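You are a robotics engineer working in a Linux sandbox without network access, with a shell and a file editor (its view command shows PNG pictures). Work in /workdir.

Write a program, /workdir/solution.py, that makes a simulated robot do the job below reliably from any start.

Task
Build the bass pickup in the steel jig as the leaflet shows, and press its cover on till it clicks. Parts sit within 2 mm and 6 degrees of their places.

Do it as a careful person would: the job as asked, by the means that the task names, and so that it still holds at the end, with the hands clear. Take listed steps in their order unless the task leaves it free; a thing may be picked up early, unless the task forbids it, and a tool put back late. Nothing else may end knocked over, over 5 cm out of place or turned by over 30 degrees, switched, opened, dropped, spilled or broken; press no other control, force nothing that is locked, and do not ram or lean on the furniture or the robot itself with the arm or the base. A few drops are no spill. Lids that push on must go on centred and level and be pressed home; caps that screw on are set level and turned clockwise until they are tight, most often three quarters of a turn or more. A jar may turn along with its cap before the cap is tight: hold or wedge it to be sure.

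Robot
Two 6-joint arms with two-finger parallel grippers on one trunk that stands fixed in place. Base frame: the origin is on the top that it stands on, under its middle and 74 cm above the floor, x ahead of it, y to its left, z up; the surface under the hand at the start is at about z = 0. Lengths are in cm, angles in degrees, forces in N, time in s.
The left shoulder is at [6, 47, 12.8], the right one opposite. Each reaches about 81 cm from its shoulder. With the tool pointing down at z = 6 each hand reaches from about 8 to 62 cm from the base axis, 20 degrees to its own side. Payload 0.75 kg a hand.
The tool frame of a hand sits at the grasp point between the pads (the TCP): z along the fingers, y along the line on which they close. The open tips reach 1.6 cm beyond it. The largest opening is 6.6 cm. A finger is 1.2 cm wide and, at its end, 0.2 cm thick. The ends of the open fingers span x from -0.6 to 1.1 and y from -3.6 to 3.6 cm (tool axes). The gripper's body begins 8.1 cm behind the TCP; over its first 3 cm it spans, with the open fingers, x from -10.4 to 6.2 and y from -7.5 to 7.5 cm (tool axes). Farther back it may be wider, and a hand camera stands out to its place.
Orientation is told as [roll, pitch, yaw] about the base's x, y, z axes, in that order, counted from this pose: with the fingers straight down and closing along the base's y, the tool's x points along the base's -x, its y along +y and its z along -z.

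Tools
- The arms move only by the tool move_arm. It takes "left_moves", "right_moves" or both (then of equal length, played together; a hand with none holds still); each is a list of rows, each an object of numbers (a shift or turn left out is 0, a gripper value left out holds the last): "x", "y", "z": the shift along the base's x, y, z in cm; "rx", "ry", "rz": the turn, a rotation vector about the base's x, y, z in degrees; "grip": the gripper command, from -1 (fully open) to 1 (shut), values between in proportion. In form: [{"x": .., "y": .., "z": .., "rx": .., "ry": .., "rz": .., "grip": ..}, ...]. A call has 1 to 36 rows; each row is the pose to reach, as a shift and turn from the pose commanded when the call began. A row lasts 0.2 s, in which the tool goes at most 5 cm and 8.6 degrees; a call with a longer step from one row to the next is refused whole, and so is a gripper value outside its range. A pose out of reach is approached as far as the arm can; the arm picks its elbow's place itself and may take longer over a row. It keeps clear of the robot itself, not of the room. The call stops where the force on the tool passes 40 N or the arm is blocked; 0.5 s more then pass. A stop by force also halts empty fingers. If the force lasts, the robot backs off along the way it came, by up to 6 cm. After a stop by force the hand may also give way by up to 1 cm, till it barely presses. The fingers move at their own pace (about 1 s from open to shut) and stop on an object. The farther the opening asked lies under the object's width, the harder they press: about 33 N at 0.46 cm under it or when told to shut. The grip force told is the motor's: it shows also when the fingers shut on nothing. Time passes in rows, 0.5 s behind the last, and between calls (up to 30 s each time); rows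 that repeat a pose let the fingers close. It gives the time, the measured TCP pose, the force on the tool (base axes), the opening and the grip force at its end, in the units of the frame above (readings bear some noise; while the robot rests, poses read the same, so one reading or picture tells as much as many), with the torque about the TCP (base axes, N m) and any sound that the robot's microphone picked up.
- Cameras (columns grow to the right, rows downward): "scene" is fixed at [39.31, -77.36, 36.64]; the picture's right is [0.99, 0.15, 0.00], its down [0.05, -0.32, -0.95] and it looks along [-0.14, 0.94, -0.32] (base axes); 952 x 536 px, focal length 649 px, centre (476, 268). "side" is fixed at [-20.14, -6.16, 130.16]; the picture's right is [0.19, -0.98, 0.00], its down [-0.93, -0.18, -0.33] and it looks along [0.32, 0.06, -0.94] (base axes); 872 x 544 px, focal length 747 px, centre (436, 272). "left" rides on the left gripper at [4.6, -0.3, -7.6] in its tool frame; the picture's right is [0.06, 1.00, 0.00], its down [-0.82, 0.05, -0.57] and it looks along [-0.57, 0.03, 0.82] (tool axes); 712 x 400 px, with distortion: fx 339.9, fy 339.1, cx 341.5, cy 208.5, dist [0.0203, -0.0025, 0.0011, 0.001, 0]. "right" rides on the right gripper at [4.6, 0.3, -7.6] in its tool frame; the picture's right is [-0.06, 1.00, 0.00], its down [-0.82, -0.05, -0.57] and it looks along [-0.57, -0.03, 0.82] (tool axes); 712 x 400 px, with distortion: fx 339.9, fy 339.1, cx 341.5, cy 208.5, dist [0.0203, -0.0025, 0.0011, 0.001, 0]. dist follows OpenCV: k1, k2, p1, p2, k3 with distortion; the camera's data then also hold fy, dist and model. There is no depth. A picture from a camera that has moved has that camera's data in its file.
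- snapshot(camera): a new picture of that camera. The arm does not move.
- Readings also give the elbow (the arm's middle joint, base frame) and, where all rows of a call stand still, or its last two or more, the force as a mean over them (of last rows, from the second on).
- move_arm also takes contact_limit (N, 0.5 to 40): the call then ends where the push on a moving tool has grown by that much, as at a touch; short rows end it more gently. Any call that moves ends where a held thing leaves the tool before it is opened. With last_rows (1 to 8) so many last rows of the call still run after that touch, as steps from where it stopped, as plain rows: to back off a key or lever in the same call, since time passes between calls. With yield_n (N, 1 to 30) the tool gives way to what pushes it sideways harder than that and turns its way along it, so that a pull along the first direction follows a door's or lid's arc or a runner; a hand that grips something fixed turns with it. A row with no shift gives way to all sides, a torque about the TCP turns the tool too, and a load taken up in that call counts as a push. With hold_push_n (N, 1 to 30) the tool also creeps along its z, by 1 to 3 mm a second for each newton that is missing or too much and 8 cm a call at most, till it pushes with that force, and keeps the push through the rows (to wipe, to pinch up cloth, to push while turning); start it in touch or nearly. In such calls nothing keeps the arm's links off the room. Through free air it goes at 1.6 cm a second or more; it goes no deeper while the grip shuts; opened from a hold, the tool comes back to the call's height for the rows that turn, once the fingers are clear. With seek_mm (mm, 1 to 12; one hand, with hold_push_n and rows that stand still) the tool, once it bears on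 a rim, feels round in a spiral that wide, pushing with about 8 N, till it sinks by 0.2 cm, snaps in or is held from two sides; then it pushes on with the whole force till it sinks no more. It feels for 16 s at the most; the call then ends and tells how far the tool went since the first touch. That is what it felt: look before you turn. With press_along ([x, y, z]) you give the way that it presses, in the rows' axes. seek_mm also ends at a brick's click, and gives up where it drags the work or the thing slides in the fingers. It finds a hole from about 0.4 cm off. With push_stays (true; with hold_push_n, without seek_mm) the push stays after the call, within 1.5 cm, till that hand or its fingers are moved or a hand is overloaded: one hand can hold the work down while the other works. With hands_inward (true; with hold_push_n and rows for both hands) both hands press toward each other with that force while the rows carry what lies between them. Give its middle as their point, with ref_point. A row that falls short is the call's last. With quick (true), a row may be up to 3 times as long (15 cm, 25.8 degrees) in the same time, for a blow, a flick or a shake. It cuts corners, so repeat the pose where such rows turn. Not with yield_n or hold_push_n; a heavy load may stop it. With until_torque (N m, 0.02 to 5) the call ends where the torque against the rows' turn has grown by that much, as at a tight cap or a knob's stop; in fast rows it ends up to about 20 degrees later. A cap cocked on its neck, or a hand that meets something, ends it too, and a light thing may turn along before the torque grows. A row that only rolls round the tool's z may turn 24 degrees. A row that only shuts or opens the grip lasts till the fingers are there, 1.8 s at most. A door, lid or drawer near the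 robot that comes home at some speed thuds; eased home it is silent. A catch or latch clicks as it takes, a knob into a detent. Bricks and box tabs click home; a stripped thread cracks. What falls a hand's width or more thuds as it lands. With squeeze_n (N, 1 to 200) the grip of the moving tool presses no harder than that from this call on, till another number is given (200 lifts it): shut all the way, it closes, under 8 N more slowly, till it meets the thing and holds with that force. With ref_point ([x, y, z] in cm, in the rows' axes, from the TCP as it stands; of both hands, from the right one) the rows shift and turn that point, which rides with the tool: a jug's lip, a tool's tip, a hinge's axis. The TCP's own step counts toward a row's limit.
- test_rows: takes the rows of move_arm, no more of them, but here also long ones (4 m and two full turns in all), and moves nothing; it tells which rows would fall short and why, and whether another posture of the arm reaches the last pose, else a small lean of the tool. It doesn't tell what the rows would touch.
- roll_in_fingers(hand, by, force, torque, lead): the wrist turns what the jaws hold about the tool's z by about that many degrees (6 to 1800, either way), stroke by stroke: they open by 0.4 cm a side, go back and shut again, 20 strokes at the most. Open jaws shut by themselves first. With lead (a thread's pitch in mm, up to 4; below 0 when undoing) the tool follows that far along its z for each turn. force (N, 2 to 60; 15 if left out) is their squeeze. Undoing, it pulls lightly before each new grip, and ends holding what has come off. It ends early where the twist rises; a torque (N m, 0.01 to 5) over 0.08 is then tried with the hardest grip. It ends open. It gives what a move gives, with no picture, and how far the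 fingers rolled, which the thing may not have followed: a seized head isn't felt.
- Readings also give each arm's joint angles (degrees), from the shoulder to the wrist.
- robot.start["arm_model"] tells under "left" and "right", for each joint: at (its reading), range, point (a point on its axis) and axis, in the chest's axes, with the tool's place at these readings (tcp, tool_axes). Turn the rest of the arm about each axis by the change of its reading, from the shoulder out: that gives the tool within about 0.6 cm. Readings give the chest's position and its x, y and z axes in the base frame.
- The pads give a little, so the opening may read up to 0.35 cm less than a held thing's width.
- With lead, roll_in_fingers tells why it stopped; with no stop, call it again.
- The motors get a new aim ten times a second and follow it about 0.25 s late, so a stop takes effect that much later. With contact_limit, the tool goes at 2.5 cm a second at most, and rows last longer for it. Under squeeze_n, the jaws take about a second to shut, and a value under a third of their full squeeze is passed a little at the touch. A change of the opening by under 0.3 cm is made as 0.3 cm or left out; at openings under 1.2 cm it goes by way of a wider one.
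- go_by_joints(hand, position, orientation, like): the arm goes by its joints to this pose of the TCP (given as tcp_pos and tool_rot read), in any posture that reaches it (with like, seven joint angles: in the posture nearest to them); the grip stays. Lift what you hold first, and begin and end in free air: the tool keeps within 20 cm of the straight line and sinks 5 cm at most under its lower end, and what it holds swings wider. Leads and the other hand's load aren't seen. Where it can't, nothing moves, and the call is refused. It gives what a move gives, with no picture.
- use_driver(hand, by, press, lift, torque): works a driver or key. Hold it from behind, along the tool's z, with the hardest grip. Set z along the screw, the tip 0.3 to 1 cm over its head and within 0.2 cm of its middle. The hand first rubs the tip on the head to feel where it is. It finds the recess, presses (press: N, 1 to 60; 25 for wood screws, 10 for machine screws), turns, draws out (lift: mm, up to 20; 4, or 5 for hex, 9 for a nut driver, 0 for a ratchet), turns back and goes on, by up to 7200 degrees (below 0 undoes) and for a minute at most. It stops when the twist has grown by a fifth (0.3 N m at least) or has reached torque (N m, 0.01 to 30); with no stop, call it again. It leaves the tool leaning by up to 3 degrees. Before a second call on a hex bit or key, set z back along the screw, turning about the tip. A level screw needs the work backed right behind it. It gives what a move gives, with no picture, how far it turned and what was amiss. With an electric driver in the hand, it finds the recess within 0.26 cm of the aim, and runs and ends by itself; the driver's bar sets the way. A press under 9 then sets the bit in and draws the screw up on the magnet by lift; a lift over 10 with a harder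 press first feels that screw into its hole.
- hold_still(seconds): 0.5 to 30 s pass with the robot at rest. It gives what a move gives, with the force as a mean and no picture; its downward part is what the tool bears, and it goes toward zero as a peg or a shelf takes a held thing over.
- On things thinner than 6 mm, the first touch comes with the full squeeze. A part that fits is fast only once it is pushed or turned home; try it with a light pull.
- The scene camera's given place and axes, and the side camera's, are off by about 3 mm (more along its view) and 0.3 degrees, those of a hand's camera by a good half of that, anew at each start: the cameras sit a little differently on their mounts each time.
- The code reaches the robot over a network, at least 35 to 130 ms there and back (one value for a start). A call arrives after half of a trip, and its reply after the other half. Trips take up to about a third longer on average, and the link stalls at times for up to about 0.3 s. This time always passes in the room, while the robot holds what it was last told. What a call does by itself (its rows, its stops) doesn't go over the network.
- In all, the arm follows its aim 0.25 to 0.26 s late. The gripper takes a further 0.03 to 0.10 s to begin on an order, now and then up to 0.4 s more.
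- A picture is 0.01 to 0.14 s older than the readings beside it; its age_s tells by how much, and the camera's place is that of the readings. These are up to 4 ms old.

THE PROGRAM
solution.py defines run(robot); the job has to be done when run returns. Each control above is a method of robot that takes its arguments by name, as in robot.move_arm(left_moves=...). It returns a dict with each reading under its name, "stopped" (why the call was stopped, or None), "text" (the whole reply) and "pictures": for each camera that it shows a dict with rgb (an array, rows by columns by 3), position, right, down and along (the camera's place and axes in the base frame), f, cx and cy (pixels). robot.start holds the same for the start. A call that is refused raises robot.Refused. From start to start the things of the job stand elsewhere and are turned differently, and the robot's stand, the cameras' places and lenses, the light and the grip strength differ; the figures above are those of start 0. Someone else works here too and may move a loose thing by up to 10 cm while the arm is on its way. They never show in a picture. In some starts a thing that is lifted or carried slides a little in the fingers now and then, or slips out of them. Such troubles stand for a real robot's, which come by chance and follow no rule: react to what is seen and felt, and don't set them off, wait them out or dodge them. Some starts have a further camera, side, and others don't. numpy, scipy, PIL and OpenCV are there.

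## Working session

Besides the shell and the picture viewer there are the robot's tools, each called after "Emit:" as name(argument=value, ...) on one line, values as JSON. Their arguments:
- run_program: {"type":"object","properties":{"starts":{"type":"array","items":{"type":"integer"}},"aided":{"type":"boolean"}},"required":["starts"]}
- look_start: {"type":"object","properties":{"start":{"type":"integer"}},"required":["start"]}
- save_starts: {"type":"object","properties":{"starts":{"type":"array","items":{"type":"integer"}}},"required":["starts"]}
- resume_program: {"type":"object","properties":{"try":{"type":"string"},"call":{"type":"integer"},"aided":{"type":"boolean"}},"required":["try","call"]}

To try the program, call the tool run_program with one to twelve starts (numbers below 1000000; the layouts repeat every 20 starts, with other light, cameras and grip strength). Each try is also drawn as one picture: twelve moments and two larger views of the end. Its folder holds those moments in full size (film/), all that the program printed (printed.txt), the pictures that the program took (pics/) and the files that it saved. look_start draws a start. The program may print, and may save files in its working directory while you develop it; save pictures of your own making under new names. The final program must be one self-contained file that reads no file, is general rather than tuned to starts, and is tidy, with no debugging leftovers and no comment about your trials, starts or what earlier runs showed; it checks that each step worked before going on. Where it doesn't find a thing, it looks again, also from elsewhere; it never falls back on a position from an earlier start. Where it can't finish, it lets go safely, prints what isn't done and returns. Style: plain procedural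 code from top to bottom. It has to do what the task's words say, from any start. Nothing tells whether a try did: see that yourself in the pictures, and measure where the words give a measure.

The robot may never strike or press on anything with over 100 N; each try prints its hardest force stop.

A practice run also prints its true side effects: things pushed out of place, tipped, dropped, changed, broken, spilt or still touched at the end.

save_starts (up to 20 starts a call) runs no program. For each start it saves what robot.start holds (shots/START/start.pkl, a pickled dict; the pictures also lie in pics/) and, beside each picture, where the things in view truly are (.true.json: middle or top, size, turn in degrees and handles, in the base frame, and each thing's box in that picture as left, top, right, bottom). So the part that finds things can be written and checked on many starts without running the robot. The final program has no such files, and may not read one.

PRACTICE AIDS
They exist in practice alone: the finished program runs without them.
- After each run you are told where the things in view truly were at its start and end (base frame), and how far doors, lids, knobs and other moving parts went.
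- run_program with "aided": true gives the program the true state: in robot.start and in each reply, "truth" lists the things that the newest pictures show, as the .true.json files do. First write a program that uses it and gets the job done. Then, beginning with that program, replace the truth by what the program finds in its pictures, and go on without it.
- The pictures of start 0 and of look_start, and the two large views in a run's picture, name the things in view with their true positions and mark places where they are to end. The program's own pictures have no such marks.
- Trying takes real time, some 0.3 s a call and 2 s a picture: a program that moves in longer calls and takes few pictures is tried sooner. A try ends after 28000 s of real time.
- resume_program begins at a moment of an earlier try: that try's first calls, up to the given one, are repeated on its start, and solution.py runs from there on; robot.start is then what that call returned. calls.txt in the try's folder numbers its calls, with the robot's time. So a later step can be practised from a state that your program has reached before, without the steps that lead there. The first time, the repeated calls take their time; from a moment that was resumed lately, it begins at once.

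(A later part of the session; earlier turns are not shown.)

```bash
cd /workdir; cat parts/p4*; 
```

```text
# ---------------------------------------------------------------- finding things

CELL = 0.25
MAP_X, MAP_Y = np.arange(-6, 64, CELL), np.arange(-52, 52, CELL)
BOARD, RACK = 0.9, 1.6
LEAFLET_LEAN = 0.65
COLOUR = {"jig": "steel", "plate": "red", "cover": "pale", "coil": "dull", "bar": "dull", "upright coil": "copper"}
NEEDED = {"cover": 1, "plate": 1, "coil": 2, "bar": 2, "pole": 8}
HALF_TURN = turn(2, 180)


def colours(view):
    """Masks of the kinds of surface in a view, judged against the table's green."""
    if "colours" not in view["cache"]:
        logs = np.log(cv2.GaussianBlur(view["image"], (0, 0), 1.0) + 6)
        tone = np.dstack([logs[..., 0] - logs[..., 1], logs[..., 2] - logs[..., 1], logs[..., 1]])
        table = (tone[..., 0] < -0.1) & (tone[..., 0] + tone[..., 1] < -0.27) & (view["free"] > 0)
        if table.sum() > 4000:
            arms[view["hand"]]["table tone"] = np.median(tone[table], 0)
        red, blue, light = np.moveaxis(tone - arms[view["hand"]]["table tone"], -1, 0)
        grey = (blue > 0.09) & (red > 0.1) & (red < 0.45)
        view["cache"]["colours"] = {
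            "wood": (red > 0.42) & (red < 0.66) & (blue < 0.06) & (blue > -0.25),
            "red": (red > 0.72) & (blue > -0.27),
            "copper": (red > 0.6) & (blue < -0.2),
            "steel": grey & (light > -0.3),
            "polished": (abs(red - 0.27) < 0.11) & (blue > 0.04) & (light > -1),
            "dull": (grey & (light < 0.45)) | ((light < -0.9) & (red > 0.1)),
            "pale": (red > 0.17) & (red < 0.42) & (blue > -0.15) & (light > 0.1)}
    return view["cache"]["colours"]


def top_view(view, colour, height):
    """A map of a level plane: 1 where it shows that colour, -1 where another, 0 where it is not seen."""
    x, y = grid(MAP_X, MAP_Y)
    seen = apply(invert(camera_pose(view)), np.c_[x, y, np.full(len(x), height)])
    pixels = project(view, seen)
    pixels[(seen[:, 2] < 3) | (np.linalg.norm(seen, axis=1) > 48)] = -9
    signs = ((colours(view)[colour] * 2.0 - 1) * view["free"]).astype(np.float32)
    return cv2.remap(signs, pixels.reshape(len(MAP_X), -1, 2).astype(np.float32), None, cv2.INTER_LINEAR)


def on_plane(view, pixels, height):
    """Where the rays through some pixels meet a level plane."""
    camera = camera_pose(view)
    matrix = np.array([[view["focal"][0], 0, view["centre"][0]], [0, view["focal"][1], view["centre"][1]], [0, 0, 1]])
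    flat = cv2.undistortPoints(np.reshape(pixels, (-1, 1, 2)).astype(float), matrix, np.array(view["dist"], float))[:, 0]
    rays = np.c_[flat, np.ones(len(flat))] @ camera[:3, :3].T
    return camera[:3, 3] + rays * (height - camera[2, 3]) / np.minimum(rays[:, 2:], -1e-3)


def on_table(x, y):
    """Whether a place is clear of the leaflet and of the robot's own mast and feet."""
    foot, right, left = state["leaflet"]
    return (((x < foot - 0.5) | ((x < foot + 10) & ((y < right) | (y > left))))
            & (np.hypot(x, y) > 6.5) & (np.hypot(x - 6, abs(y) - 47) > 11.5))


def rectangles(view, kind, count, level):
    """The places and headings at which a patch of a part's colour and outline shows best."""
    length, width, height = SIZE[kind]
    plane = top_view(view, COLOUR[kind], level + {"jig": 0, "bar": RACK}.get(kind, 0.6) + height)
    plane *= on_table(MAP_X[:, None], MAP_Y)
    rows, columns = np.nonzero(plane > 0.5)
    if len(rows) * CELL ** 2 < 0.3 * length * width:
        return []
    reach = int(length / 2 / CELL) + 10
    top, left = max(rows.min() - reach, 0), max(columns.min() - reach, 0)
    plane = plane[top:rows.max() + reach, left:columns.max() + reach]
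    x, y = np.mgrid[-reach:reach + 1, -reach:reach + 1] * CELL
    yaws, scores = np.arange(0, 180, 7.5), []
    for angle in np.radians(yaws):
        beyond = np.maximum(abs(x * np.cos(angle) + y * np.sin(angle)) - length / 2,
                            abs(y * np.cos(angle) - x * np.sin(angle)) - width / 2)
        inside, around = beyond < 0, (beyond > 0.2) & (beyond < 0.8)
        kernel = 0.6 * inside / inside.sum() - 0.4 * around / around.sum()
        scores.append(cv2.filter2D(plane, -1, kernel.astype(np.float32), borderType=cv2.BORDER_CONSTANT))
    best, yaw = np.max(scores, 0), yaws[np.argmax(scores, 0)]
    peaks = np.argwhere((best == cv2.dilate(best, np.ones((9, 9)))) & (best > 0.42))
    return [(MAP_X[top + i], MAP_Y[left + j], yaw[i, j]) for i, j in sorted(peaks, key=lambda at: -best[tuple(at)])[:count]]


def resting_poses(kind, x, y, yaw, level):
    """The ways in which a part may lie there: flat, or tipped over an edge."""
    flat = {"jig": (0,), "bar": (0, BOARD, RACK)}.get(kind, (0, BOARD))
    tips = (-30, -14, 14, 30) if level or kind == "coil" else (-13, 13) if kind in ("plate", "cover") else ()
    middle = SIZE[kind][2] / 2
    return [shift(x, y, level + z + middle) @ lean @ turn(2, yaw + twist) @ shift(z=-middle)
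            for z, lean in [(z, np.eye(4)) for z in flat] + [(0.8, turn(axis, tip)) for axis in (0, 1) for tip in tips]
            for twist in (-4, 0, 4)]


def spread_of(view, kind, match):
    """How far a fitted pose may be off: by the fit itself and, the farther away, by the arm's errors."""
    eye = invert(match["pose"])[:3, 3]
    spread = np.linalg.inv(match["knowledge"]) + np.diag([0.02 + 0.0003 * eye @ eye] * 3 + [0.0001 * eye @ eye] * 3) ** 2
    if "pole" in kind:
        sight = unit(eye - [0, 0, SIZE[kind][2]])
        spread[:3, :3] += 0.4 * np.outer(sight, sight)
    return spread


def colour_shares(view, kind, pose):
    """How much of a part's top has its colour at this pose, and how much of what lies around it."""
    length, width, height = SIZE[kind]
    inside = edge_rectangle(DECK if kind == "plate" else height, length / 2 - 0.3, width / 2 - 0.3, 0.2)
    around = edge_rectangle(height, length / 2 + 0.8, width / 2 + 0.8, 0.2)
    shares = []
    for points in (inside, around):
        pixels = project(view, apply(pose, points[:, :3]))
        x, y = np.round(pixels[is_free(view, pixels)]).astype(int).T
        shares.append(colours(view)[COLOUR[kind]][y, x].sum() / max(len(x), 1))
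    return shares


def ground(point, margin=0):
    """The height of the table or of a board at a place, or within a margin of it."""
    near = [np.all(abs(invert(pose) @ [*point[:2], 0, 1])[:2] < half + margin) for pose, half in state["boards"]]
    return BOARD if any(near) else 0


def spot_parts(view, kind, level=0):
    """The fits of all parts of a kind that show clearly in a view, on the table or at a level over it."""
    to_camera, found = invert(camera_pose(view)), []
    for x, y, yaw in rectangles(view, kind, 4 if COLOUR[kind] == "dull" else 2, level):
        poses = [to_camera @ pose for pose in resting_poses(kind, x, y, yaw, level)]
        radius = int(np.clip(550 / poses[0][2, 3], 14, 44))
        lean = 0.01 if kind == "bar" and not level else 0.25
        match = locate(view, MODELS[kind], poses, [1, 1, 0.8, lean, lean, 0.2], radius, 6, (0, 0, SIZE[kind][2]))
        inside, around = colour_shares(view, kind, match["pose"])
        if match["share"] > (0.72 if kind == "bar" else 0.62) and match["count"] > 0.35 * len(MODELS[kind]["edges"]) \
                and inside > 0.75 and around < (0.7 if level else 0.45):
            found.append(match)
    return found


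def spot_poles(view, level=None):
    """The kinds and fits of the poles in a view: patches of polished steel, round if one stands, oblong if it lies.

    A pole that is known to rest at some level may show less cleanly.
    """
    to_camera, found, known = invert(camera_pose(view)), [], level is not None
    mask = cv2.morphologyEx(colours(view)["polished"] * view["free"], cv2.MORPH_OPEN, np.ones((3, 3)))
    _, labels, stats, middles = cv2.connectedComponentsWithStats(mask)
    cut_off = labels[cv2.erode(view["free"], np.ones((5, 5)), borderValue=0) == 0]
    for label in np.setdiff1d(np.flatnonzero((stats[:, 4] > 30) & (stats[:, 4] < 4000)), cut_off):
        rows, columns = np.nonzero(labels == label)
        fullness = len(rows) / (4 * np.pi * np.sqrt(np.linalg.det(np.cov(rows, columns) + np.eye(2) / 12)))
        light = view["image"][rows, columns].mean(1)
        glints = np.percentile(light, 90) > 1.3 * np.median(light)
        for kind, top, (shortest, longest) in (("pole", 1.8, (0.33, 0.6)), ("lying pole", 0.7, (0.8, 1.25))):
            base = level if known else ground(on_plane(view, middles[label], top + BOARD / 2)[0])
            points = on_plane(view, np.c_[columns, rows], base + top)[:, :2]
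            spreads, axes = np.linalg.eigh(np.cov(points.T))
            narrow, wide = 2 * np.sqrt(abs(spreads))
            clean = fullness > 0.84 if known else fullness > 0.925 and (glints or kind == "pole")
            if clean and 0.3 < narrow < 0.57 and shortest < wide < longest:
                yaw = 0 if kind == "pole" else np.degrees(np.arctan2(axes[1, 1], axes[0, 1]))
                found.append((kind, {"pose": to_camera @ shift(*points.mean(0), base) @ turn(2, yaw), "share": fullness,
                                     "count": len(rows), "knowledge": np.diag([30.0, 30, 30, 100, 100, 20]) ** 2}))
    return found


def middle_of(thing):
    return (thing["pose"] @ [0, 0, SIZE[thing["kind"]][2] / 2, 1])[:3]


def covers(thing, point, margin):
    """Whether a point lies over a thing's outline."""
    local = invert(thing["pose"]) @ [*point[:2], middle_of(thing)[2], 1]
    return np.all(abs(local[:2]) < np.array(SIZE[thing["kind"]][:2]) / 2 + margin)


def forget(thing):
    state["things"] = [other for other in state["things"] if other is not thing]


def part_of(kind):
    """The kind of part, whichever way up it is."""
    return kind.split()[-1]


def loose(kind):
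    return [thing for thing in state["things"] if part_of(thing["kind"]) == part_of(kind)]


def update(thing, pose, spread):
    """Merges a new measurement into what is known of a thing, or starts afresh if the two disagree."""
    if pose[:3, 0] @ thing["pose"][:3, 0] < 0:
        flip = np.diag([-1.0, -1, 1] * 2)
        pose, spread = pose @ HALF_TURN, flip @ spread @ flip
    change = to_twist(invert(thing["pose"]) @ pose)
    weight = np.linalg.inv(thing["spread"] + spread)
    gain = thing["spread"] @ weight
    if change @ weight @ change < 30:
        pose = thing["pose"] @ from_twist(gain @ change)
        spread = (np.eye(6) - gain) @ thing["spread"] + np.diag([0.04] * 3 + [0.004] * 3) ** 2
    thing.update(pose=pose, spread=spread)
    for twin in loose(thing["kind"]):
        if twin is not thing and covers(thing, middle_of(twin), 0.1):
            forget(twin)


def missing(kind):
    return NEEDED[kind] - sum(built == kind for built, _ in state["built"])


def over_jig(point, margin):
    return covers({"kind": "jig", "pose": jig_pose()}, point, margin)


def is_sought(kind):
    """Whether to look for this kind of part. A coil is taken to stand on its edge only if one is lacking."""
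    return missing("coil") > len(loose(kind)) if kind == "upright coil" else missing(kind)


def notice(views, skip=None):
    """Adds the loose parts that show in some views to the list of things."""
    for view, sought in ((view, sought) for sought in (*NEEDED, "upright coil") if is_sought(sought) for view in views):
        for kind, match in spot_poles(view) if sought == "pole" else [(sought, match) for match in spot_parts(view, sought)]:
            new = {"kind": kind, "pose": camera_pose(view) @ match["pose"], "spread": spread_of(view, kind, match),
                   "merit": merit(match)}
            middle = middle_of(new)
            if not -0.8 < middle[2] - SIZE[kind][2] / 2 < ground(middle, 3) + 1.6 \
                    or not on_table(*middle[:2]) or over_jig(middle, 0.2) \
                    or any(covers(thing, middle, 0) for thing in state["things"]
                           if sought not in thing["kind"] and SIZE[thing["kind"]][0] > SIZE[kind][0]):
                continue
            old = next((thing for thing in loose(kind) if covers(thing, middle, 0.6)), None)
            if old is None or (old is not skip and old["kind"] != kind):
                forget(old)
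                state["things"].append(new)
            elif old is not skip and new["merit"] > 0.8 * old["merit"]:
                update(old, new["pose"], new["spread"])
                old["merit"] = max(old["merit"], new["merit"])


def map_table(views):
    """Finds the two boards and the foot of the leaflet that leans behind the jig."""
    square = np.ones((5, 5), np.uint8)
    paper = sum(cv2.morphologyEx(((top_view(view, "steel", 0) > 0.5) | (top_view(view, "pale", 0) > 0.5)).astype(np.uint8),
                                 cv2.MORPH_OPEN, square) for view in views) > 0
    paper[MAP_X < state["jig"][0] + 8] = False
    rows = np.flatnonzero(paper[:, abs(MAP_Y - state["jig"][1]) < 9].sum(1) * CELL > 8)
    if len(rows):
        edge = MAP_Y[paper[rows[0]:rows[0] + 8].any(0) & (abs(MAP_Y - state["jig"][1]) < 32)]
        state["leaflet"] = MAP_X[rows[0]] - CELL, edge.min() - 0.5, edge.max() + 0.5
    planes = np.array([top_view(view, "wood", BOARD) for view in views])
    wood = ((planes > 0.5).sum(0) > 0.4 * (planes != 0).sum(0)) & (MAP_X < state["leaflet"][0])[:, None]
    wood = cv2.morphologyEx(cv2.morphologyEx(wood.astype(np.uint8), cv2.MORPH_OPEN, square), cv2.MORPH_CLOSE, square)
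    state["boards"] = []
    for side in (1, -1):
        rows, columns = np.nonzero(wood * ((MAP_Y - state["jig"][1]) * side > 0))
        if len(rows) * CELL ** 2 > 50:
            middle, size, yaw = cv2.minAreaRect(np.c_[MAP_X[rows], MAP_Y[columns]].astype(np.float32))
            state["boards"].append((shift(*middle) @ turn(2, yaw), np.array(size) / 2 + CELL / 2))


def weight_of(match, length, angle):
    spread = np.linalg.inv(match["knowledge"]) + np.diag([length] * 3 + [angle] * 3) ** 2
    return np.linalg.cholesky(np.linalg.inv(spread)).T


def sight_fingers(views):
    """Measures how the camera sits on the hand, from the fingers' outline against the brightest of some views."""
    hand, image = views[0]["hand"], np.max([view["image"] for view in views], 0)
    view = dict(views[0], image=image, free=np.ones_like(views[0]["free"]))
    match = max((fit(view, finger_model(view["opening"]), guess @ invert(arms[hand]["mount"]),
                     [0.3, 0.3, 0.4, 0.005, 0.005, 0.005], reaches=(14, 10, 6, 4, 3, 2, 2))
                 for guess in shift(*grid([-0.3, 0, 0.3], [-0.25, 0, 0.25]))), key=merit)
    if match["share"] > 0.75:
        arms[hand]["finger sightings"] = [(match["pose"], weight_of(match, 0.012, 0.01))]
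        arms[hand]["errors"][14:] = to_twist(invert(match["pose"] @ arms[hand]["mount"]))


def sight_jig(view):
    """Looks for the empty jig in a view and, if it shows, improves the calibration with it."""
    for match in sorted(spot_parts(view, "jig"), key=merit)[-1:]:
        pose = camera_pose(view) @ match["pose"]
        if abs(pose[2, 3]) > 3 or tilt(pose) > 12:
            return False
        if "jig" not in state:
            state["jig"] = np.array([pose[0, 3], pose[1, 3], heading(pose) % 180])
        if np.linalg.norm(pose[:2, 3] - state["jig"][:2]) > 7:
            return False
        if pose[:3, 0] @ jig_pose()[:3, 0] < 0:
            match = fit(view, MODELS["jig"], match["pose"] @ HALF_TURN, [1, 1, 1, 0.2, 0.2, 0.2], reaches=(2, 2))
        arms[view["hand"]]["jig sightings"].append((view["q"], match["pose"], weight_of(match, 0.03, 0.002)))
        calibrate()
        return True
    return False
```

```bash
cd /workdir; cat parts/p5* parts/p6*
```

```text
# ---------------------------------------------------------------- planning

GRIP_DEPTH = {"plate": 0.45, "bar": 0.36, "coil": 0.4, "upright coil": 0.5, "pole": 0.55, "lying pole": 0.72, "cover": 0.9}
GRIP_SPOTS = {"plate": {-4.0: 0, 4.0: 0.5}, "bar": {0.0: 0, -0.8: 0.8, 0.8: 0.8},
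              "coil": {-1.0: 0, 0.5: 0.2, -2.5: 0.5, 2.5: 0.9}, "upright coil": {0.0: 0, -2.0: 0.3, 2.0: 0.3},
              "pole": {0.0: 0},
              "lying pole": {0.0: 0, -0.3: 0.2, 0.3: 0.2, -0.55: 0.5, 0.55: 0.5},
              "cover": {-3.2: 0, -1.0: 1.0, 1.0: 1.2, 3.2: 1.2}}
GAP_TO_TAKE, GAP_TO_LET_GO = 1.1, 0.5
STANDING_PITCH = 36
PITCHES = {"pole": [*range(-32, 33, 8), 36, 40], "lying pole": [-24, -12, 0, 12, 24, STANDING_PITCH]}
DETOUR = 4
POCKET_FLOOR = 1.75


def work_pose():
    """The frame of the work: the jig's, but for how the base plate sits in the play of its pocket."""
    return jig_pose() @ state["offset"]


def seat_of(kind, number):
    """Where a part belongs, in the frame of the work."""
    x, y, z = {"plate": (0, 0, 0), "bar": (0, ROWS[number % 2], FLOOR), "coil": (0, ROWS[number % 2], LEDGE + 0.1),
               "pole": (HOLES[number % 4], ROWS[number // 4], LEDGE), "cover": (0, 0, 0.25)}[kind]
    return shift(x, y, POCKET_FLOOR + z)


def gripper_points(opening):
    """Points on the fingers, and on the rest of the gripper, in the tool frame."""
    up, across, outer, side = grid([0, 0.4, 0.8, 1.3, 2, 3, 4.5], [0, 0.5, 1], [0, 1], [1, -1])
    fingers = np.c_[(1 - across) * (TIP_BACK[0] - 0.42 * up) + across * (TIP_FRONT[0] + 0.2 * up),
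                    side * (opening / 2 + outer * (0.22 + 0.42 * up)), 1.6 - up]
    corners = ((2.9, opening / 2 + 3.2, -4), (-2.5, opening / 2 + 3.2, -4), (3, 7.5, -8.1), (-4.3, 7.5, -8.1),
               (-7, 5, -8.6), (-10.5, 4, -9.1), (-11.4, 4, -11.8), (5.3, 2.5, -7.4), (6.2, 2.5, -8.7))
    return fingers, np.array([(x, y, z) for x, half, z in corners for y in np.linspace(-half, half, int(half) + 1)])


def obstacles(skip=None):
    """Everything on the table but one thing, as poses with boxes."""
    boxes = [(pose, block(0, 0, *half - 0.25, -1, BOARD)) for pose, half in state["boards"]]
    if "jig" in state:
        boxes.append((jig_pose(), block(0, 0, 7.2, 4.5, -1, 2)))
    posed = [(thing["kind"], thing["pose"]) for thing in state["things"] if thing is not skip]
    for kind, pose in posed + [(kind, work_pose() @ seat_of(kind, number)) for kind, number in state["built"]]:
        boxes += [(pose, box) for box in MODELS[kind]["blocks"]]
    return boxes


def before_leaflet(points):
    return (state["leaflet"][0] + LEAFLET_LEAN * points[..., 2] - points[..., 0]) / np.hypot(1, LEAFLET_LEAN)


def room_at(points, skip=None, reach=2):
    """How far points are from the things on the table, as far as that is within reach."""
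    beside = np.maximum(state["leaflet"][1] - points[..., 1], points[..., 1] - state["leaflet"][2])
    room = np.minimum(np.maximum(before_leaflet(points), beside) - 0.5, np.hypot(points[..., 0], points[..., 1]) - 5.5)
    low, high = points.reshape(-1, 3).min(0), points.reshape(-1, 3).max(0)
    for pose, box in obstacles(skip):
        corners = apply(pose, block_corners(np.array(box)))
        if np.all(corners.min(0) < high + reach) and np.all(corners.max(0) > low - reach):
            local = apply(invert(pose), points)
            room = np.minimum(room, np.maximum(box[:3] - local, local - box[3:]).max(-1))
    return room


def room_around(tools, opening, skip=None):
    """How much free room the gripper has at each of some poses."""
    fingers, rest = gripper_points(opening)
    points = apply(tools, np.vstack([fingers, rest]))
    room = np.minimum(points[..., 2], room_at(points, skip))
    return np.minimum(room[..., :len(fingers)].min(-1), room[..., len(fingers):].min(-1) - 0.7)


def room_at_foot(hand, q, opening):
    """How far the gripper stays from the zone round its arm's foot that the robot keeps clear."""
    room, folded = np.full(len(q), np.inf), q[:, 2] > 132
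    points = apply(forward(hand, q[folded]), np.vstack(gripper_points(opening)))
    radius, height = np.hypot(points[..., 0] - 6, points[..., 1] - 47 * SIDE[hand]), points[..., 2]
    room[folded] = np.minimum(np.maximum(radius - 10.8, height - 8.4), np.maximum(radius - 4.3, height - 15)).min(-1)
    return room


def posture_cost(hand, tools, opening=WIDEST):
    """Grows as the arm nears its limits at a pose or just above it, and is endless beyond them."""
    cost = 0
    for lift in (0, 2.5):
        q = joints_for(hand, shift(z=lift) @ tools)
        room = (np.minimum(q - JOINT_LOW, JOINT_HIGH - q) / [2.5, 8, 28, 20, 8, 10])
        at_foot = (room_at_foot(hand, q * (room.min(-1, keepdims=True) > 0), opening) + 0.3) / 2.2
        strain = (np.clip(1 - np.c_[room, at_foot], 0, 1) ** 2) @ [1, 1, 1, 1, 1, 1, 4]
        cost = cost + np.where((room.min(-1) > 0) & (at_foot > 0), strain, np.inf)
        for refused in arms[hand]["refused"]:
            cost = cost + 3 * np.exp(-np.square((q - refused) / [8, 10, 10, 20, 12, 30]).sum(-1))
    return cost


def crowding_cost(room):
    return np.where(room > 0.06, np.clip(1 - room / 0.7, 0, 1) ** 2 * 2, np.inf)


def spins(kind):
    return np.arange(0, 360, 15 if kind == "pole" else 180)


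def grasp_pose(kind, spin, spot, pitch, roll):
    """The tool's pose in the frame of the part that it pinches."""
    height = (SIZE[kind][2] - GRIP_DEPTH[kind]
              + 0.35 * (abs(np.sin(np.radians(pitch))) - SIZE[kind][1] * abs(np.sin(np.radians(roll)))))
    return turn(2, spin) @ shift(spot, 0, height) @ turn(0, roll) @ turn(1, pitch) @ TOOL_DOWN @ shift(*-PINCH)


def plan_placing(hand, kind, grasp, seat, skip=None):
    """The cost of the best way to bring a held part to its seat, and the turn of the part about the seat for it."""
    spin, lean = grid(spins(kind), [0] if kind == "pole" else [0, 2.5, 5])
    level = shift(*-seat[:3, 3]) @ seat
    turns = invert(level) @ turn(1, lean) @ level @ turn(2, spin)
    tools = seat @ turns @ grasp
    room = room_around(shift(z=0.7) @ tools, SIZE[kind][1] + GAP_TO_LET_GO, skip)
    cost = posture_cost(hand, tools) + 0.3 * crowding_cost(room) + (lean / 3.5) ** 2
    if kind == "pole":
        cost += 0.4 * (tools[:, :3, 1] @ seat[:3, 0]) ** 2
    return cost.min(), turns[cost.argmin()]


def ways_to_hold(kind, seat, skip=None):
    """For each hand, spot and pitch: the cost of holding a part so, and that of bringing it to its seat so."""
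    ways = {}
    for hand in SIDE:
        for spot, cost in GRIP_SPOTS[kind].items():
            for pitch in PITCHES.get(kind, range(-32, 33, 8)):
                holding = cost + ((pitch - (8 if kind == "pole" else 2)) / 26) ** 2
                if kind in NEEDED:
                    placing = plan_placing(hand, kind, grasp_pose(kind, 0, spot, pitch, 0), seat, skip)[0]
                    ways[hand, spot, pitch] = holding, placing
                elif pitch != STANDING_PITCH or spot == 0:
                    ways[hand, spot, pitch] = -1.5 if pitch == STANDING_PITCH else holding, 0
    return ways


def plan_grasp(thing, seat, keep=None):
    """The best hand, grasp and opening for taking a thing. A kept plan is left only for a much better one.

    A grasp that does not get the part to its seat costs the detour of putting it down and taking it anew.
    """
    kind, plans = thing["kind"], []
    ways = ways_to_hold(kind, seat, thing)
    detour = min(placing for _, placing in ways.values()) + DETOUR
    openings = np.minimum(SIZE[kind][1] + np.array([GAP_TO_TAKE, 0.6, 0]), WIDEST)
    for hand in SIDE:
        options = np.array([(*way[1:], holding + min(placing, detour)) for way, (holding, placing) in ways.items() if way[0] == hand])
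        spin, option, roll = grid(spins(kind), np.arange(len(options)), [0] if "pole" in kind else np.arange(-20, 21, 5))
        spot, pitch, cost = options[option].T
        grasps = grasp_pose(kind, spin, spot, pitch, roll)
        tools = thing["pose"] @ grasps
        wide, narrow, shut = (room_around(tools, opening, thing) for opening in openings)
        crowding = np.array([crowding_cost(np.minimum(wide, shut)), crowding_cost(np.minimum(narrow, shut)) + 1.5])
        cost = (cost + (roll / 6.5) ** 2 + crowding.min(0) + posture_cost(hand, tools, openings[0])
                + 0.4 * (hand != state["working"]) + 0.5 * (tools[:, 1, 3] * SIDE[hand] < -20))
        if keep and keep[0] == hand:
            cost -= 0.8 * np.exp(-(np.linalg.norm(to_twist(invert(keep[1]) @ tools)[:, 3:], axis=1) / 0.25) ** 2)
        best = cost.argmin()
        plans.append((cost[best], hand, grasps[best], openings[crowding[:, best].argmin()]))
    cost, *plan = min(plans, key=lambda plan: plan[0])
    if not np.isfinite(cost):
        raise Trouble("neither hand can take the %s where it lies" % kind)
    return plan


def holding_cost(kind, hand, tools):
    """The cost of having a hand at each of some poses by a part on the table."""
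    cost = np.where(tools[:, 1, 3] * SIDE[hand] > -18, posture_cost(hand, tools), np.inf)
    near = np.isfinite(cost)
    if near.any():
        cost[near] += crowding_cost(room_around(shift(z=0.3) @ tools[near], SIZE[kind][1] + GAP_TO_TAKE) - 0.3)
    return cost


def clear_place(hand, kind, grasp, later=None):
    """The best pose on the bare table for a held part, if it is to be taken again with a later hand and grasp."""
    x, y, yaw = grid(np.arange(9, 50, 2.0), np.arange(-40, 44, 2.0), np.arange(0, 360, 30))
    poses, here = shift(x, y) @ turn(2, yaw), tool_now(hand)
    underside = np.stack(grid(np.linspace(-0.5, 0.5, 7), [-0.5, 0, 0.5], [0]), 1) * SIZE[kind]
    room = room_at(apply(poses, underside), reach=99).min(-1)
    cost = np.clip(1 - room / 4, 0, 1) + np.hypot(x - here[0, 3], y - here[1, 3]) / 30
    poses, cost = (values[on_table(x, y) & (room > 1.3)] for values in (poses, cost))
    cost += holding_cost(kind, hand, poses @ grasp)
    poses, cost = (values[np.isfinite(cost)] for values in (poses, cost))
    if not len(cost):
        raise Trouble("there is no room to put the %s down" % kind)
    if later:
        cost += np.min([holding_cost(kind, later[0], poses @ spin @ later[1]) for spin in turn(2, [0, 180])], 0).clip(0, 12)
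    return poses[cost.argmin()]


def raised(tools, points):
    """The poses lifted until the gripper and its load pass over the table's things and clear of the leaflet."""
    tops = [apply(pose, block_corners(np.array(box)))[:, 2].max() for pose, box in obstacles()]
    points = apply(tools, points)
    lift = np.maximum(max(tops + [3.4]) + 1 - points[..., 2],
                      (1.2 - before_leaflet(points)) * np.hypot(1, LEAFLET_LEAN) / LEAFLET_LEAN)
    return shift(z=np.clip(lift.max(-1), 0, 22)) @ tools


def within_limits(q):
    return np.clip(q, JOINT_LOW, JOINT_HIGH)


def travel(hand, goal, opening=None, load=None):
    """Lifts the tool, takes it across by its joints and lowers it to a pose."""
    points = np.vstack(gripper_points(max(opening or 0, read_opening(hand))) + (() if load is None else (load,)))
    start = tool_now(hand)
    ends = within_limits(joints_for(hand, raised(np.array([start, goal]), points)))
    length = np.linalg.norm(to_twist(invert(start) @ goal)[:3])
    count = int(max(length / 3.8, abs(ends[1] - ends[0]).max() / 6)) + 2
    across = raised(tool_pose(hand, np.linspace(*ends, count + 1)), points)
    rise, sink = ([shift(*(high - low)[:3, 3] * share) @ low for share in (0.15, 0.5, 0.85) if high[2, 3] > low[2, 3] + 0.5]
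                  for low, high in ((start, across[0]), (goal, across[-1])))
    follow(hand, within_limits(joints_for(hand, np.array(rise + list(across) + sink[::-1] + [goal]))), opening, learn=0.3)


def viewpoint(x, y, z, pitch, yaw=0):
    return shift(x, y, z) @ turn(2, yaw) @ turn(1, pitch) @ TOOL_DOWN


def park(hand):
    travel(hand, viewpoint(20, 41 * SIDE[hand], 22, 20))


def take_turn(hand):
    """Makes room for one hand by parking the other."""
    if state["working"] != hand:
        park(state["working"])
    state["working"] = hand


# ---------------------------------------------------------------- looking around

LANES = {"left": (36, 23, 10), "right": (-30, -18, -6)}


def sweep(hand, rows, aside=0):
    """Takes pictures of one side of the table from some rows of viewpoints."""
    take_turn(hand)
    views, lanes = [], LANES[hand]
    for x in rows:
        for y in lanes:
            travel(hand, viewpoint(x, y + aside * SIDE[hand], 20, 30 if x < 20 else 25), WIDEST)
            views.append(look(hand))
        lanes = lanes[::-1]
    return views


def looking_at(x, y, z, distance, pitch, yaw):
    """The tool's pose at which its camera has a point at some distance, just over the fingertips in its picture."""
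    return viewpoint(x, y, z, pitch, yaw) @ shift(0.34 * distance - 4.6, 0, 7.6 - 0.94 * distance)


def study_jig(hand):
    """Looks at the jig from several sides, which tells the errors of this arm."""
    take_turn(hand)
    pitch, swing, x, y = grid([-20, -5, 10, 25], [0, -20, 20], [-2, 0, 2], [-3, 0, 3])
    for yaw, distance, liked in ((0, 21, 25), (90, 17, 10), (130, 20, -5), (-90, 17, -5), (-45, 19, 10)):
        tools = looking_at(state["jig"][0] + x, state["jig"][1] + y, 2, distance, pitch, yaw * SIDE[hand] + swing)
        cost = (posture_cost(hand, tools) + ((pitch - liked) / 25) ** 2 + (swing / 30) ** 2 + (np.hypot(x, y) / 4) ** 2
                + np.where(room_around(tools, WIDEST) > 2.5, 0, np.inf))
        if np.isfinite(cost.min()):
            travel(hand, tools[cost.argmin()], WIDEST)
            sight_jig(look(hand))
    if len(arms[hand]["jig sightings"]) < 2 or not arms[hand]["finger sightings"]:
        raise Trouble("the %s camera cannot make out the jig and its own fingers" % hand)


def survey():
    """Finds the jig, calibrates both arms on it and maps the table."""
    for hand in SIDE:
        first = make_view(hand, state["robot"].start["pictures"][hand])
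        park(hand)
        sight_fingers([first, look(hand)])
    views = []
    for aside in (0, -6):
        for hand in SIDE:
            views += sweep(hand, (14 - aside, 30), aside)
            sight_fingers(views[-6:])
            for view in views[-6:]:
                sight_jig(view)
        if "jig" in state:
            break
    else:
        raise Trouble("the jig is nowhere to be seen")
    map_table(views)
    for hand in ("right", "left"):
        take_turn(hand)
        if state["leaflet"][0] > 44:
            views += sweep(hand, (min(state["leaflet"][0] - 8, 46),))
        study_jig(hand)
    map_table(views)
    notice(views)


def look_at(x, y, height, liked=25):
    """Looks down on a place with the tool's pitch near a liked one, at first sight from nearly over it."""
    pitch, yaw, back, aside = grid([25, 10, -5], [0, -35, 35], [0, -4, -8, 4], [0, -4, 4])
    tools = shift(x + back, y + aside) @ turn(2, yaw) @ viewpoint(-0.45 * (25 - pitch) - 2, 0, height, pitch)
    cost = (((liked - pitch) / 25) ** 2 + (yaw / 70) ** 2 + (back / 5) ** 2 + (aside / 5) ** 2
            + np.where(room_around(tools, WIDEST) > 2, 0, np.inf))
    costs = {hand: cost + posture_cost(hand, tools) + 1.5 * (hand != state["working"])
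             + np.where(tools[:, 1, 3] * SIDE[hand] > -22, 0, np.inf) for hand in SIDE}
    hand = min(costs, key=lambda hand: costs[hand].min())
    if not np.isfinite(costs[hand].min()):
        return []
    take_turn(hand)
    travel(hand, tools[costs[hand].argmin()], WIDEST)
    return [look(hand)]


def look_about(point):
    """Looks for things that have come to lie near a place."""
    notice([view for aside in (-6, 6) for view in look_at(point[0], point[1] + aside, 16)])


def search(kind, attempt):
    """Looks over the table again, from new places, until another part of this kind shows."""
    known, side = len(loose(kind)), -1 if kind in ("pole", "cover") else 1
    rows = np.arange(12 + 4 * (attempt % 3), min(state["leaflet"][0] + 3, 56), 12)
    for lane in (1, 2, 3, 0, -1, -2, -3):
        for x in rows:
            notice(look_at(x, state["jig"][1] + side * (11 * lane + 4 * (attempt % 3 - 1)), 15))
            if len(loose(kind)) > known:
                return
        rows = rows[::-1]
```

```bash
cd /workdir; sed -n 1,300p parts/p7*
```

```text
# ---------------------------------------------------------------- taking and putting down

def outline(kind, pose):
    return apply(pose, block_corners(np.array(block(0, 0, SIZE[kind][0] / 2, SIZE[kind][1] / 2, 0, SIZE[kind][2]))))


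def holds(hand, kind):
    return -0.45 < read_opening(hand) - SIZE[kind][1] < 0.3


def turned_about(pose, pivot, axis, angles):
    return pose @ shift(*pivot) @ turn(axis, np.array(angles)) @ shift(*-np.array(pivot))


def see_again(view, thing):
    """Finds a loose thing again in a close view. Returns how far it is from where it was taken to be."""
    kind, camera, before = thing["kind"], camera_pose(view), middle_of(thing)
    expected = invert(camera) @ thing["pose"]
    if "pole" in kind:
        matches = [match for seen, match in spot_poles(view, thing["pose"][2, 3])
                   if seen == kind and np.linalg.norm((match["pose"] - expected)[:3, 3]) < 1.6]
    else:
        top, lean = (0, 0, SIZE[kind][2]), 0.02 if kind == "bar" else 0.1
        poses = turned_about(expected, top, 0, (0, -15, 15, -30, 30) if kind == "coil" else (0,))
        match = locate(view, MODELS[kind], poses, [0.5, 0.5, 0.35, lean, lean, 0.08], int(300 / expected[2, 3]), 2 * len(poses), top)
        matches = [match] if match["share"] > 0.55 and match["count"] > 0.3 * len(MODELS[kind]["edges"]) else []
    if not matches:
        return np.inf
    update(thing, camera @ matches[0]["pose"], spread_of(view, kind, matches[0]))
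    return np.linalg.norm(middle_of(thing) - before)


def rest_on_level(thing):
    """A pole's height is hard to see, but it rests either on the table or on a board."""
    height, spread = thing["pose"][2, 3], thing["spread"]
    if "pole" in thing["kind"] and height < BOARD + 0.6:
        gain = spread[:3, 2] / (spread[2, 2] + 0.1 ** 2)
        thing["pose"] = thing["pose"] @ shift(*gain * ((BOARD if height > BOARD / 2 else 0) - height))


def approach(thing, seat):
    """Goes to a thing and looks at it from closer and closer. Returns the hand, grasp and opening for it."""
    kept, sure = None, False
    for _ in range(7):
        hand, grasp, opening = plan_grasp(thing, seat, kept)
        tool = thing["pose"] @ grasp
        near = kept and kept[0] == hand and np.linalg.norm(to_twist(invert(kept[1]) @ tool) * [1, 1, 1, 5, 5, 5]) < 2.5
        if near and sure:
            return hand, grasp, opening
        cramped = room_at_foot(hand, joints_for(hand, tool[None]), WIDEST)[0] < 1
        if near:
            glide(hand, thing["pose"] @ shift(z=1.8) @ grasp, opening if cramped else max(opening, 3.4))
        else:
            take_turn(hand)
            if cramped:
                set_opening(hand, opening)
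            travel(hand, shift(z=6) @ tool, opening if cramped else WIDEST)
        view = look(hand)
        change = see_again(view, thing)
        if change > 2:
            break
        if near:
            rest_on_level(thing)
        else:
            notice([view], skip=thing)
        kept, sure = (hand, tool), near and change < 0.4
    forget(thing)
    arms[hand]["refused"].append(read_joints(hand))
    look_for_lost(part_of(thing["kind"]), middle_of(thing))
    raise Trouble("the %s is not where it was" % thing["kind"])


def pick_up(thing, seat):
    """Takes a thing. What is held is noted as the hand, the kind of part and the tool's pose in its frame."""
    kind = thing["kind"]
    hand, grasp, opening = approach(thing, seat)
    set_opening(hand, opening, 2)
    glide(hand, thing["pose"] @ shift(z=0.7) @ grasp)
    dip(hand, thing["pose"] @ grasp)
    settle(hand, thing["pose"] @ grasp, PINCH, 0.12, 0.12, 3)
    reached = turn(2, np.degrees(np.arctan2(grasp[0, 1], grasp[1, 1]))) @ invert(thing["pose"]) @ tool_now(hand)
    spot, _, height = apply(reached, [PINCH])[0]
    forget(thing)
    state["held"] = hand, kind, viewpoint(spot, 0, height, np.degrees(np.arcsin(reached[2, 0]))) @ shift(*-PINCH)
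    set_opening(hand, 0)
    if not holds(hand, kind):
        raise Trouble("the fingers missed the %s" % kind)


def let_go(gap):
    hand, kind, _ = state.pop("held")
    set_opening(hand, min(max(SIZE[kind][1], read_opening(hand)) + gap, WIDEST))
    glide(hand, shift(z=3.5) @ tool_now(hand))


def put_down(later=None):
    """Sets what is held on a clear patch of the table, where it can be taken with a later hand and grasp."""
    hand, kind, grasp = state["held"]
    grasp = shift(z=max(0.15 - apply(grasp, gripper_points(SIZE[kind][1])[0])[:, 2].min(), 0)) @ grasp
    place = clear_place(hand, kind, grasp, later)
    travel(hand, shift(z=1.2) @ place @ grasp, load=outline(kind, invert(grasp)))
    glide(hand, shift(z=-0.05) @ place @ grasp, pace=0.35)
    settle(hand, place @ grasp, invert(grasp)[:3, 3], 0.3, 0.12)
    if not holds(hand, kind):
        raise Trouble("the %s slipped out of the fingers" % kind)
    let_go(0.8)
    state["things"].append({"kind": kind, "pose": place, "spread": np.diag([0.4, 0.4, 0.1, 0.02, 0.02, 0.1]) ** 2, "merit": 1})


def stand_up():
    """Stands a pole that was taken lying. If the hand could not lean far enough for that, lays it where it can."""
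    hand, kind, grasp = state["held"]
    if tilt(grasp @ TOOL_DOWN) > STANDING_PITCH - 6:
        state["held"] = hand, "pole", shift(z=0.9) @ turn(1, -90) @ shift(z=-0.475) @ grasp
        put_down()
    else:
        put_down((hand, grasp_pose(kind, 0, 0, STANDING_PITCH, 0)))


def tip_over():
    """Sets a coil that was taken on its edge down at a slant, so that it falls flat."""
    hand, kind, grasp = state["held"]
    state["held"] = hand, kind, shift(y=-SIZE[kind][2] / 2) @ turn(0, -45) @ shift(y=-SIZE[kind][1] / 2) @ grasp
    put_down()
    state["things"][-1]["kind"] = part_of(kind)


def choose(kind, seat):
    """The surest loose part of this kind that a hand can take, if any. One that lies on the jig has to go first."""
    things = [thing for thing in loose(kind) if "astray" in thing] or loose(kind)
    for thing in sorted(things, key=lambda thing: (thing["kind"] != kind, -thing["merit"])):
        try:
            plan_grasp(thing, seat)
            return thing
        except Trouble as trouble:
            print(trouble)
            for other in state["things"]:
                if kind not in other["kind"] and np.linalg.norm(middle_of(other) - middle_of(thing)) < 6:
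                    forget(other)
    return None


# ---------------------------------------------------------------- seeing the work

PLAY = shift(*grid([-0.12, 0, 0.12], [-0.12, 0, 0.12]))


def moved_model(shape, pose):
    edges = shape["edges"]
    corners = [apply(pose, block_corners(box)) for box in shape["blocks"]]
    return model([np.c_[apply(pose, edges[:, :3]), edges[:, 3:6] @ pose[:3, :3].T, edges[:, 6:]]],
                 [[*points.min(0), *points.max(0)] for points in corners])


def work_model(names):
    """The edges of the jig or of built parts in the frame of the work, hidden by all that stands there."""
    shapes = {step: moved_model(MODELS[step[0]], seat_of(*step)) for step in state["built"]}
    shapes["jig"] = moved_model(MODELS["jig"], invert(state["offset"]))
    edges = np.vstack([shapes[name]["edges"] for name in names])
    return model([edges[edges[:, 2] > 1.95]], np.vstack([shape["blocks"] for shape in shapes.values()]), PLAY)


def is_clear(match):
    return match["count"] > 20 and match["share"] > 0.5


def note_offset(change, share=1.0):
    """Notes that the base plate sits a little differently in the jig than was thought."""
    pose = state["offset"] @ from_twist(to_twist(change) * share)
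    state["offset"] = shift(*np.clip(pose[:2, 3], -0.17, 0.17)) @ turn(2, np.clip(heading(pose), -2, 2))


def see_work(view, kind, seat, held=None):
    """The work's pose in the camera's frame, going by the part that bears a seat. The seat's own part is left out."""
    expected, built = invert(camera_pose(view)) @ work_pose(), state["built"]
    view = without(view, [outline(kind, expected @ seat if held is None else held)], 5)
    shape, doubt = work_model(["jig"] + built), np.array([0.2, 0.2, 0.1, 0.006, 0.006, 0.01])
    whole = track(view, shape, [expected], doubt, 14)
    if not is_clear(whole):
        whole = max(whole, locate(view, shape, [expected], 3 * doubt, 44), key=merit)
    if whole["share"] < 0.35 or whole["count"] < 15:
        raise Trouble("the work in the jig cannot be made out")
    if not built:
        return whole["pose"]
    shape, doubt = work_model(built), [0.1, 0.1, 0.02, 0.002, 0.002, 0.012]
    parts = unslipped(view, shape, fit(view, shape, whole["pose"], doubt, reaches=(3, 2, 2)), doubt)
    if not is_clear(parts):
        return whole["pose"]
    jig = fit(view, work_model(["jig"]), whole["pose"], doubt)
    if is_clear(jig):
        note_offset(invert(jig["pose"]) @ parts["pose"], 0.5)
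    bearers = [("coil", int(seat[1, 3] < 0))] if kind == "pole" else [step for step in built if step[0] != "bar"]
    bearer = fit(view, work_model(bearers), parts["pose"], [0.04, 0.04, 0.01, 0.001, 0.001, 0.006], reaches=(3, 2, 2))
    return (bearer if is_clear(bearer) else parts)["pose"]


def screened(view, kind, seat):
    """The view with its camera's pose in the frame of the work, and with the blocks there that hide edges."""
    return dict(view, screen=(invert(see_work(view, kind, seat)), work_model(["jig"])["blocks"]))


def see_seated(view, kind, seat):
    """The pose of a part at or near its seat, in the seat's frame, or None if it does not show there."""
    view, top = screened(view, kind, seat), (0, 0, SIZE[kind][2])
    expected = invert(view["screen"][0]) @ seat
    level = fit(view, MODELS[kind], expected, [0.08, 0.08, 0.03, 0.005, 0.005, 0.015], top)
    match = track(view, MODELS[kind], [expected], [0.3, 0.3, 0.3, 0.06, 0.06, 0.06], 20, top)
    if merit(level) > 0.9 * merit(match):
        match = level
    return invert(expected) @ match["pose"] if match["share"] > 0.55 else None


def see_astray(views, kind, seats):
    """The pose in the work's frame of a part on the jig that is not yet built in, fitted to several views at once."""
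    cameras, top = [view["screen"][0] for view in views], (0, 0, SIZE[kind][2])
    guesses = seats + [camera @ shift(*step * unit(match["pose"][:3, 3])) @ match["pose"]
                       for view, camera in zip(views, cameras) for level in (1, 2.5) for match in spot_parts(view, kind, level)
                       for step in np.arange(-1.5, 1.6, 0.5)]
    built = [apply(seat_of(*step), [top]) for step in state["built"] if step[0] == kind]
    others = [(view, invert(camera) @ cameras[0]) for view, camera in zip(views, cameras)][1:]
    fits = [fit(views[0], MODELS[kind], invert(cameras[0]) @ guess, [0.4, 0.4, 0.4, 0.15, 0.15, 0.1], top, others=others)
            for guess in guesses if over_jig((work_pose() @ guess)[:3, 3], 2.5)]
    for match in sorted(fits, key=lambda match: -merit(match)):
        pose = cameras[0] @ match["pose"]
        coloured = [colour_shares(view, kind, invert(camera) @ pose)[0] for view, camera in zip(views, cameras)]
        if match["share"] > 0.6 and np.median(coloured) > 0.6 \
                and all(np.linalg.norm(apply(pose, [top]) - other) > 0.8 for other in built):
            return pose
    return None


def sits_well(kind, error):
    """Whether every end of a part is close to where it belongs."""
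    ends = np.array([[x, y, 2] for x, y in ((1, 0), (-1, 0), (0, 1), (0, -1))]) * SIZE[kind] / 2
    miss = apply(error, ends) - ends
    sideways, upward = {"coil": (0.3, 0.42), "cover": (0.3, 0.55)}.get(kind, (0.2, 0.22))
    return abs(miss[:, :2]).max() < sideways and miss[:, 2].max() < upward


def holds_pole(view, seat):
    """Whether a hole in a coil shows the end of a pole with a dark gap all round it. None if it is hidden."""
    pose = see_work(view, "pole", seat) @ seat
    rings = [(1.8, 0.12), (1.8, 0.28), (1.4, 0.85)] + [(1.7, radius) for radius in np.arange(0.4, 0.7, 0.04)]
    pixels = project(view, apply(pose, np.array([edge_circle(0, 0, *ring, 24)[:, :3] for ring in rings])))
    free = is_free(view, pixels).all(0)
    if free.mean() < 0.7:
        return None
    light = cv2.remap(view["image"], pixels[:, free].astype(np.float32), None, cv2.INTER_LINEAR).mean(2)
    end, coil, gap = np.percentile(light[:2], 30), np.median(light[2]), np.sort(light[3:].min(0))[-2]
    return bool(end > 0.85 * coil and gap < max(1.2 * coil, (coil + end) / 2))


def note_built(kind, number, error):
    if kind == "plate":
        note_offset(error)
    state["built"].append((kind, number))


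def review_poles():
    """Looks down on the work and, where two views agree, corrects the list of built poles."""
    doubted = [("pole", number) for number in range(NEEDED["pole"])]
    for aside in (-2, 2):
        views = look_at(state["jig"][0], state["jig"][1] + aside, 11)
        doubted = [step for step in doubted for view in views
                   if holds_pole(view, seat_of(*step)) == (step not in state["built"])]
        if not doubted:
            return
    state["built"] = [step for step in STEPS if (step in state["built"]) != (step in doubted)]


def look_over_jig(kind):
    """Looks for a part that has come to lie on the jig. It counts as built if it sits well, and else as loose."""
    if kind == "pole":
        return review_poles()
    seats = {number: seat_of(kind, number) for number in range(NEEDED[kind]) if (kind, number) not in state["built"]}
    views = [screened(view, kind, seats[min(seats)]) for aside, liked in ((-4, 25), (4, 25), (0, -5))
             for view in look_at(state["jig"][0], state["jig"][1] + aside, 14, liked)]
    if not views:
        raise Trouble("neither camera can get over the jig")
    pose = see_astray(views, kind, list(seats.values()))
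    if pose is None and kind == "coil":
        kind, seats = "upright coil", {}
        pose = see_astray(views, kind, [])
    if pose is None:
        return
    pose = pose if pose[0, 0] > 0 else pose @ HALF_TURN
    for number, seat in seats.items():
        if sits_well(kind, invert(seat) @ pose):
            return note_built(kind, number, invert(seat) @ pose)
    thing = {"kind": kind, "pose": work_pose() @ pose, "spread": np.diag([0.1] * 3 + [0.03] * 3) ** 2, "merit": 1, "astray": True}
    for twin in loose(kind):
        if covers(thing, middle_of(twin), 0.3):
            forget(twin)
    state["things"].append(thing)


def look_for_lost(kind, place):
    if over_jig(place, 7):
        look_over_jig(kind)
    look_about(place)
```

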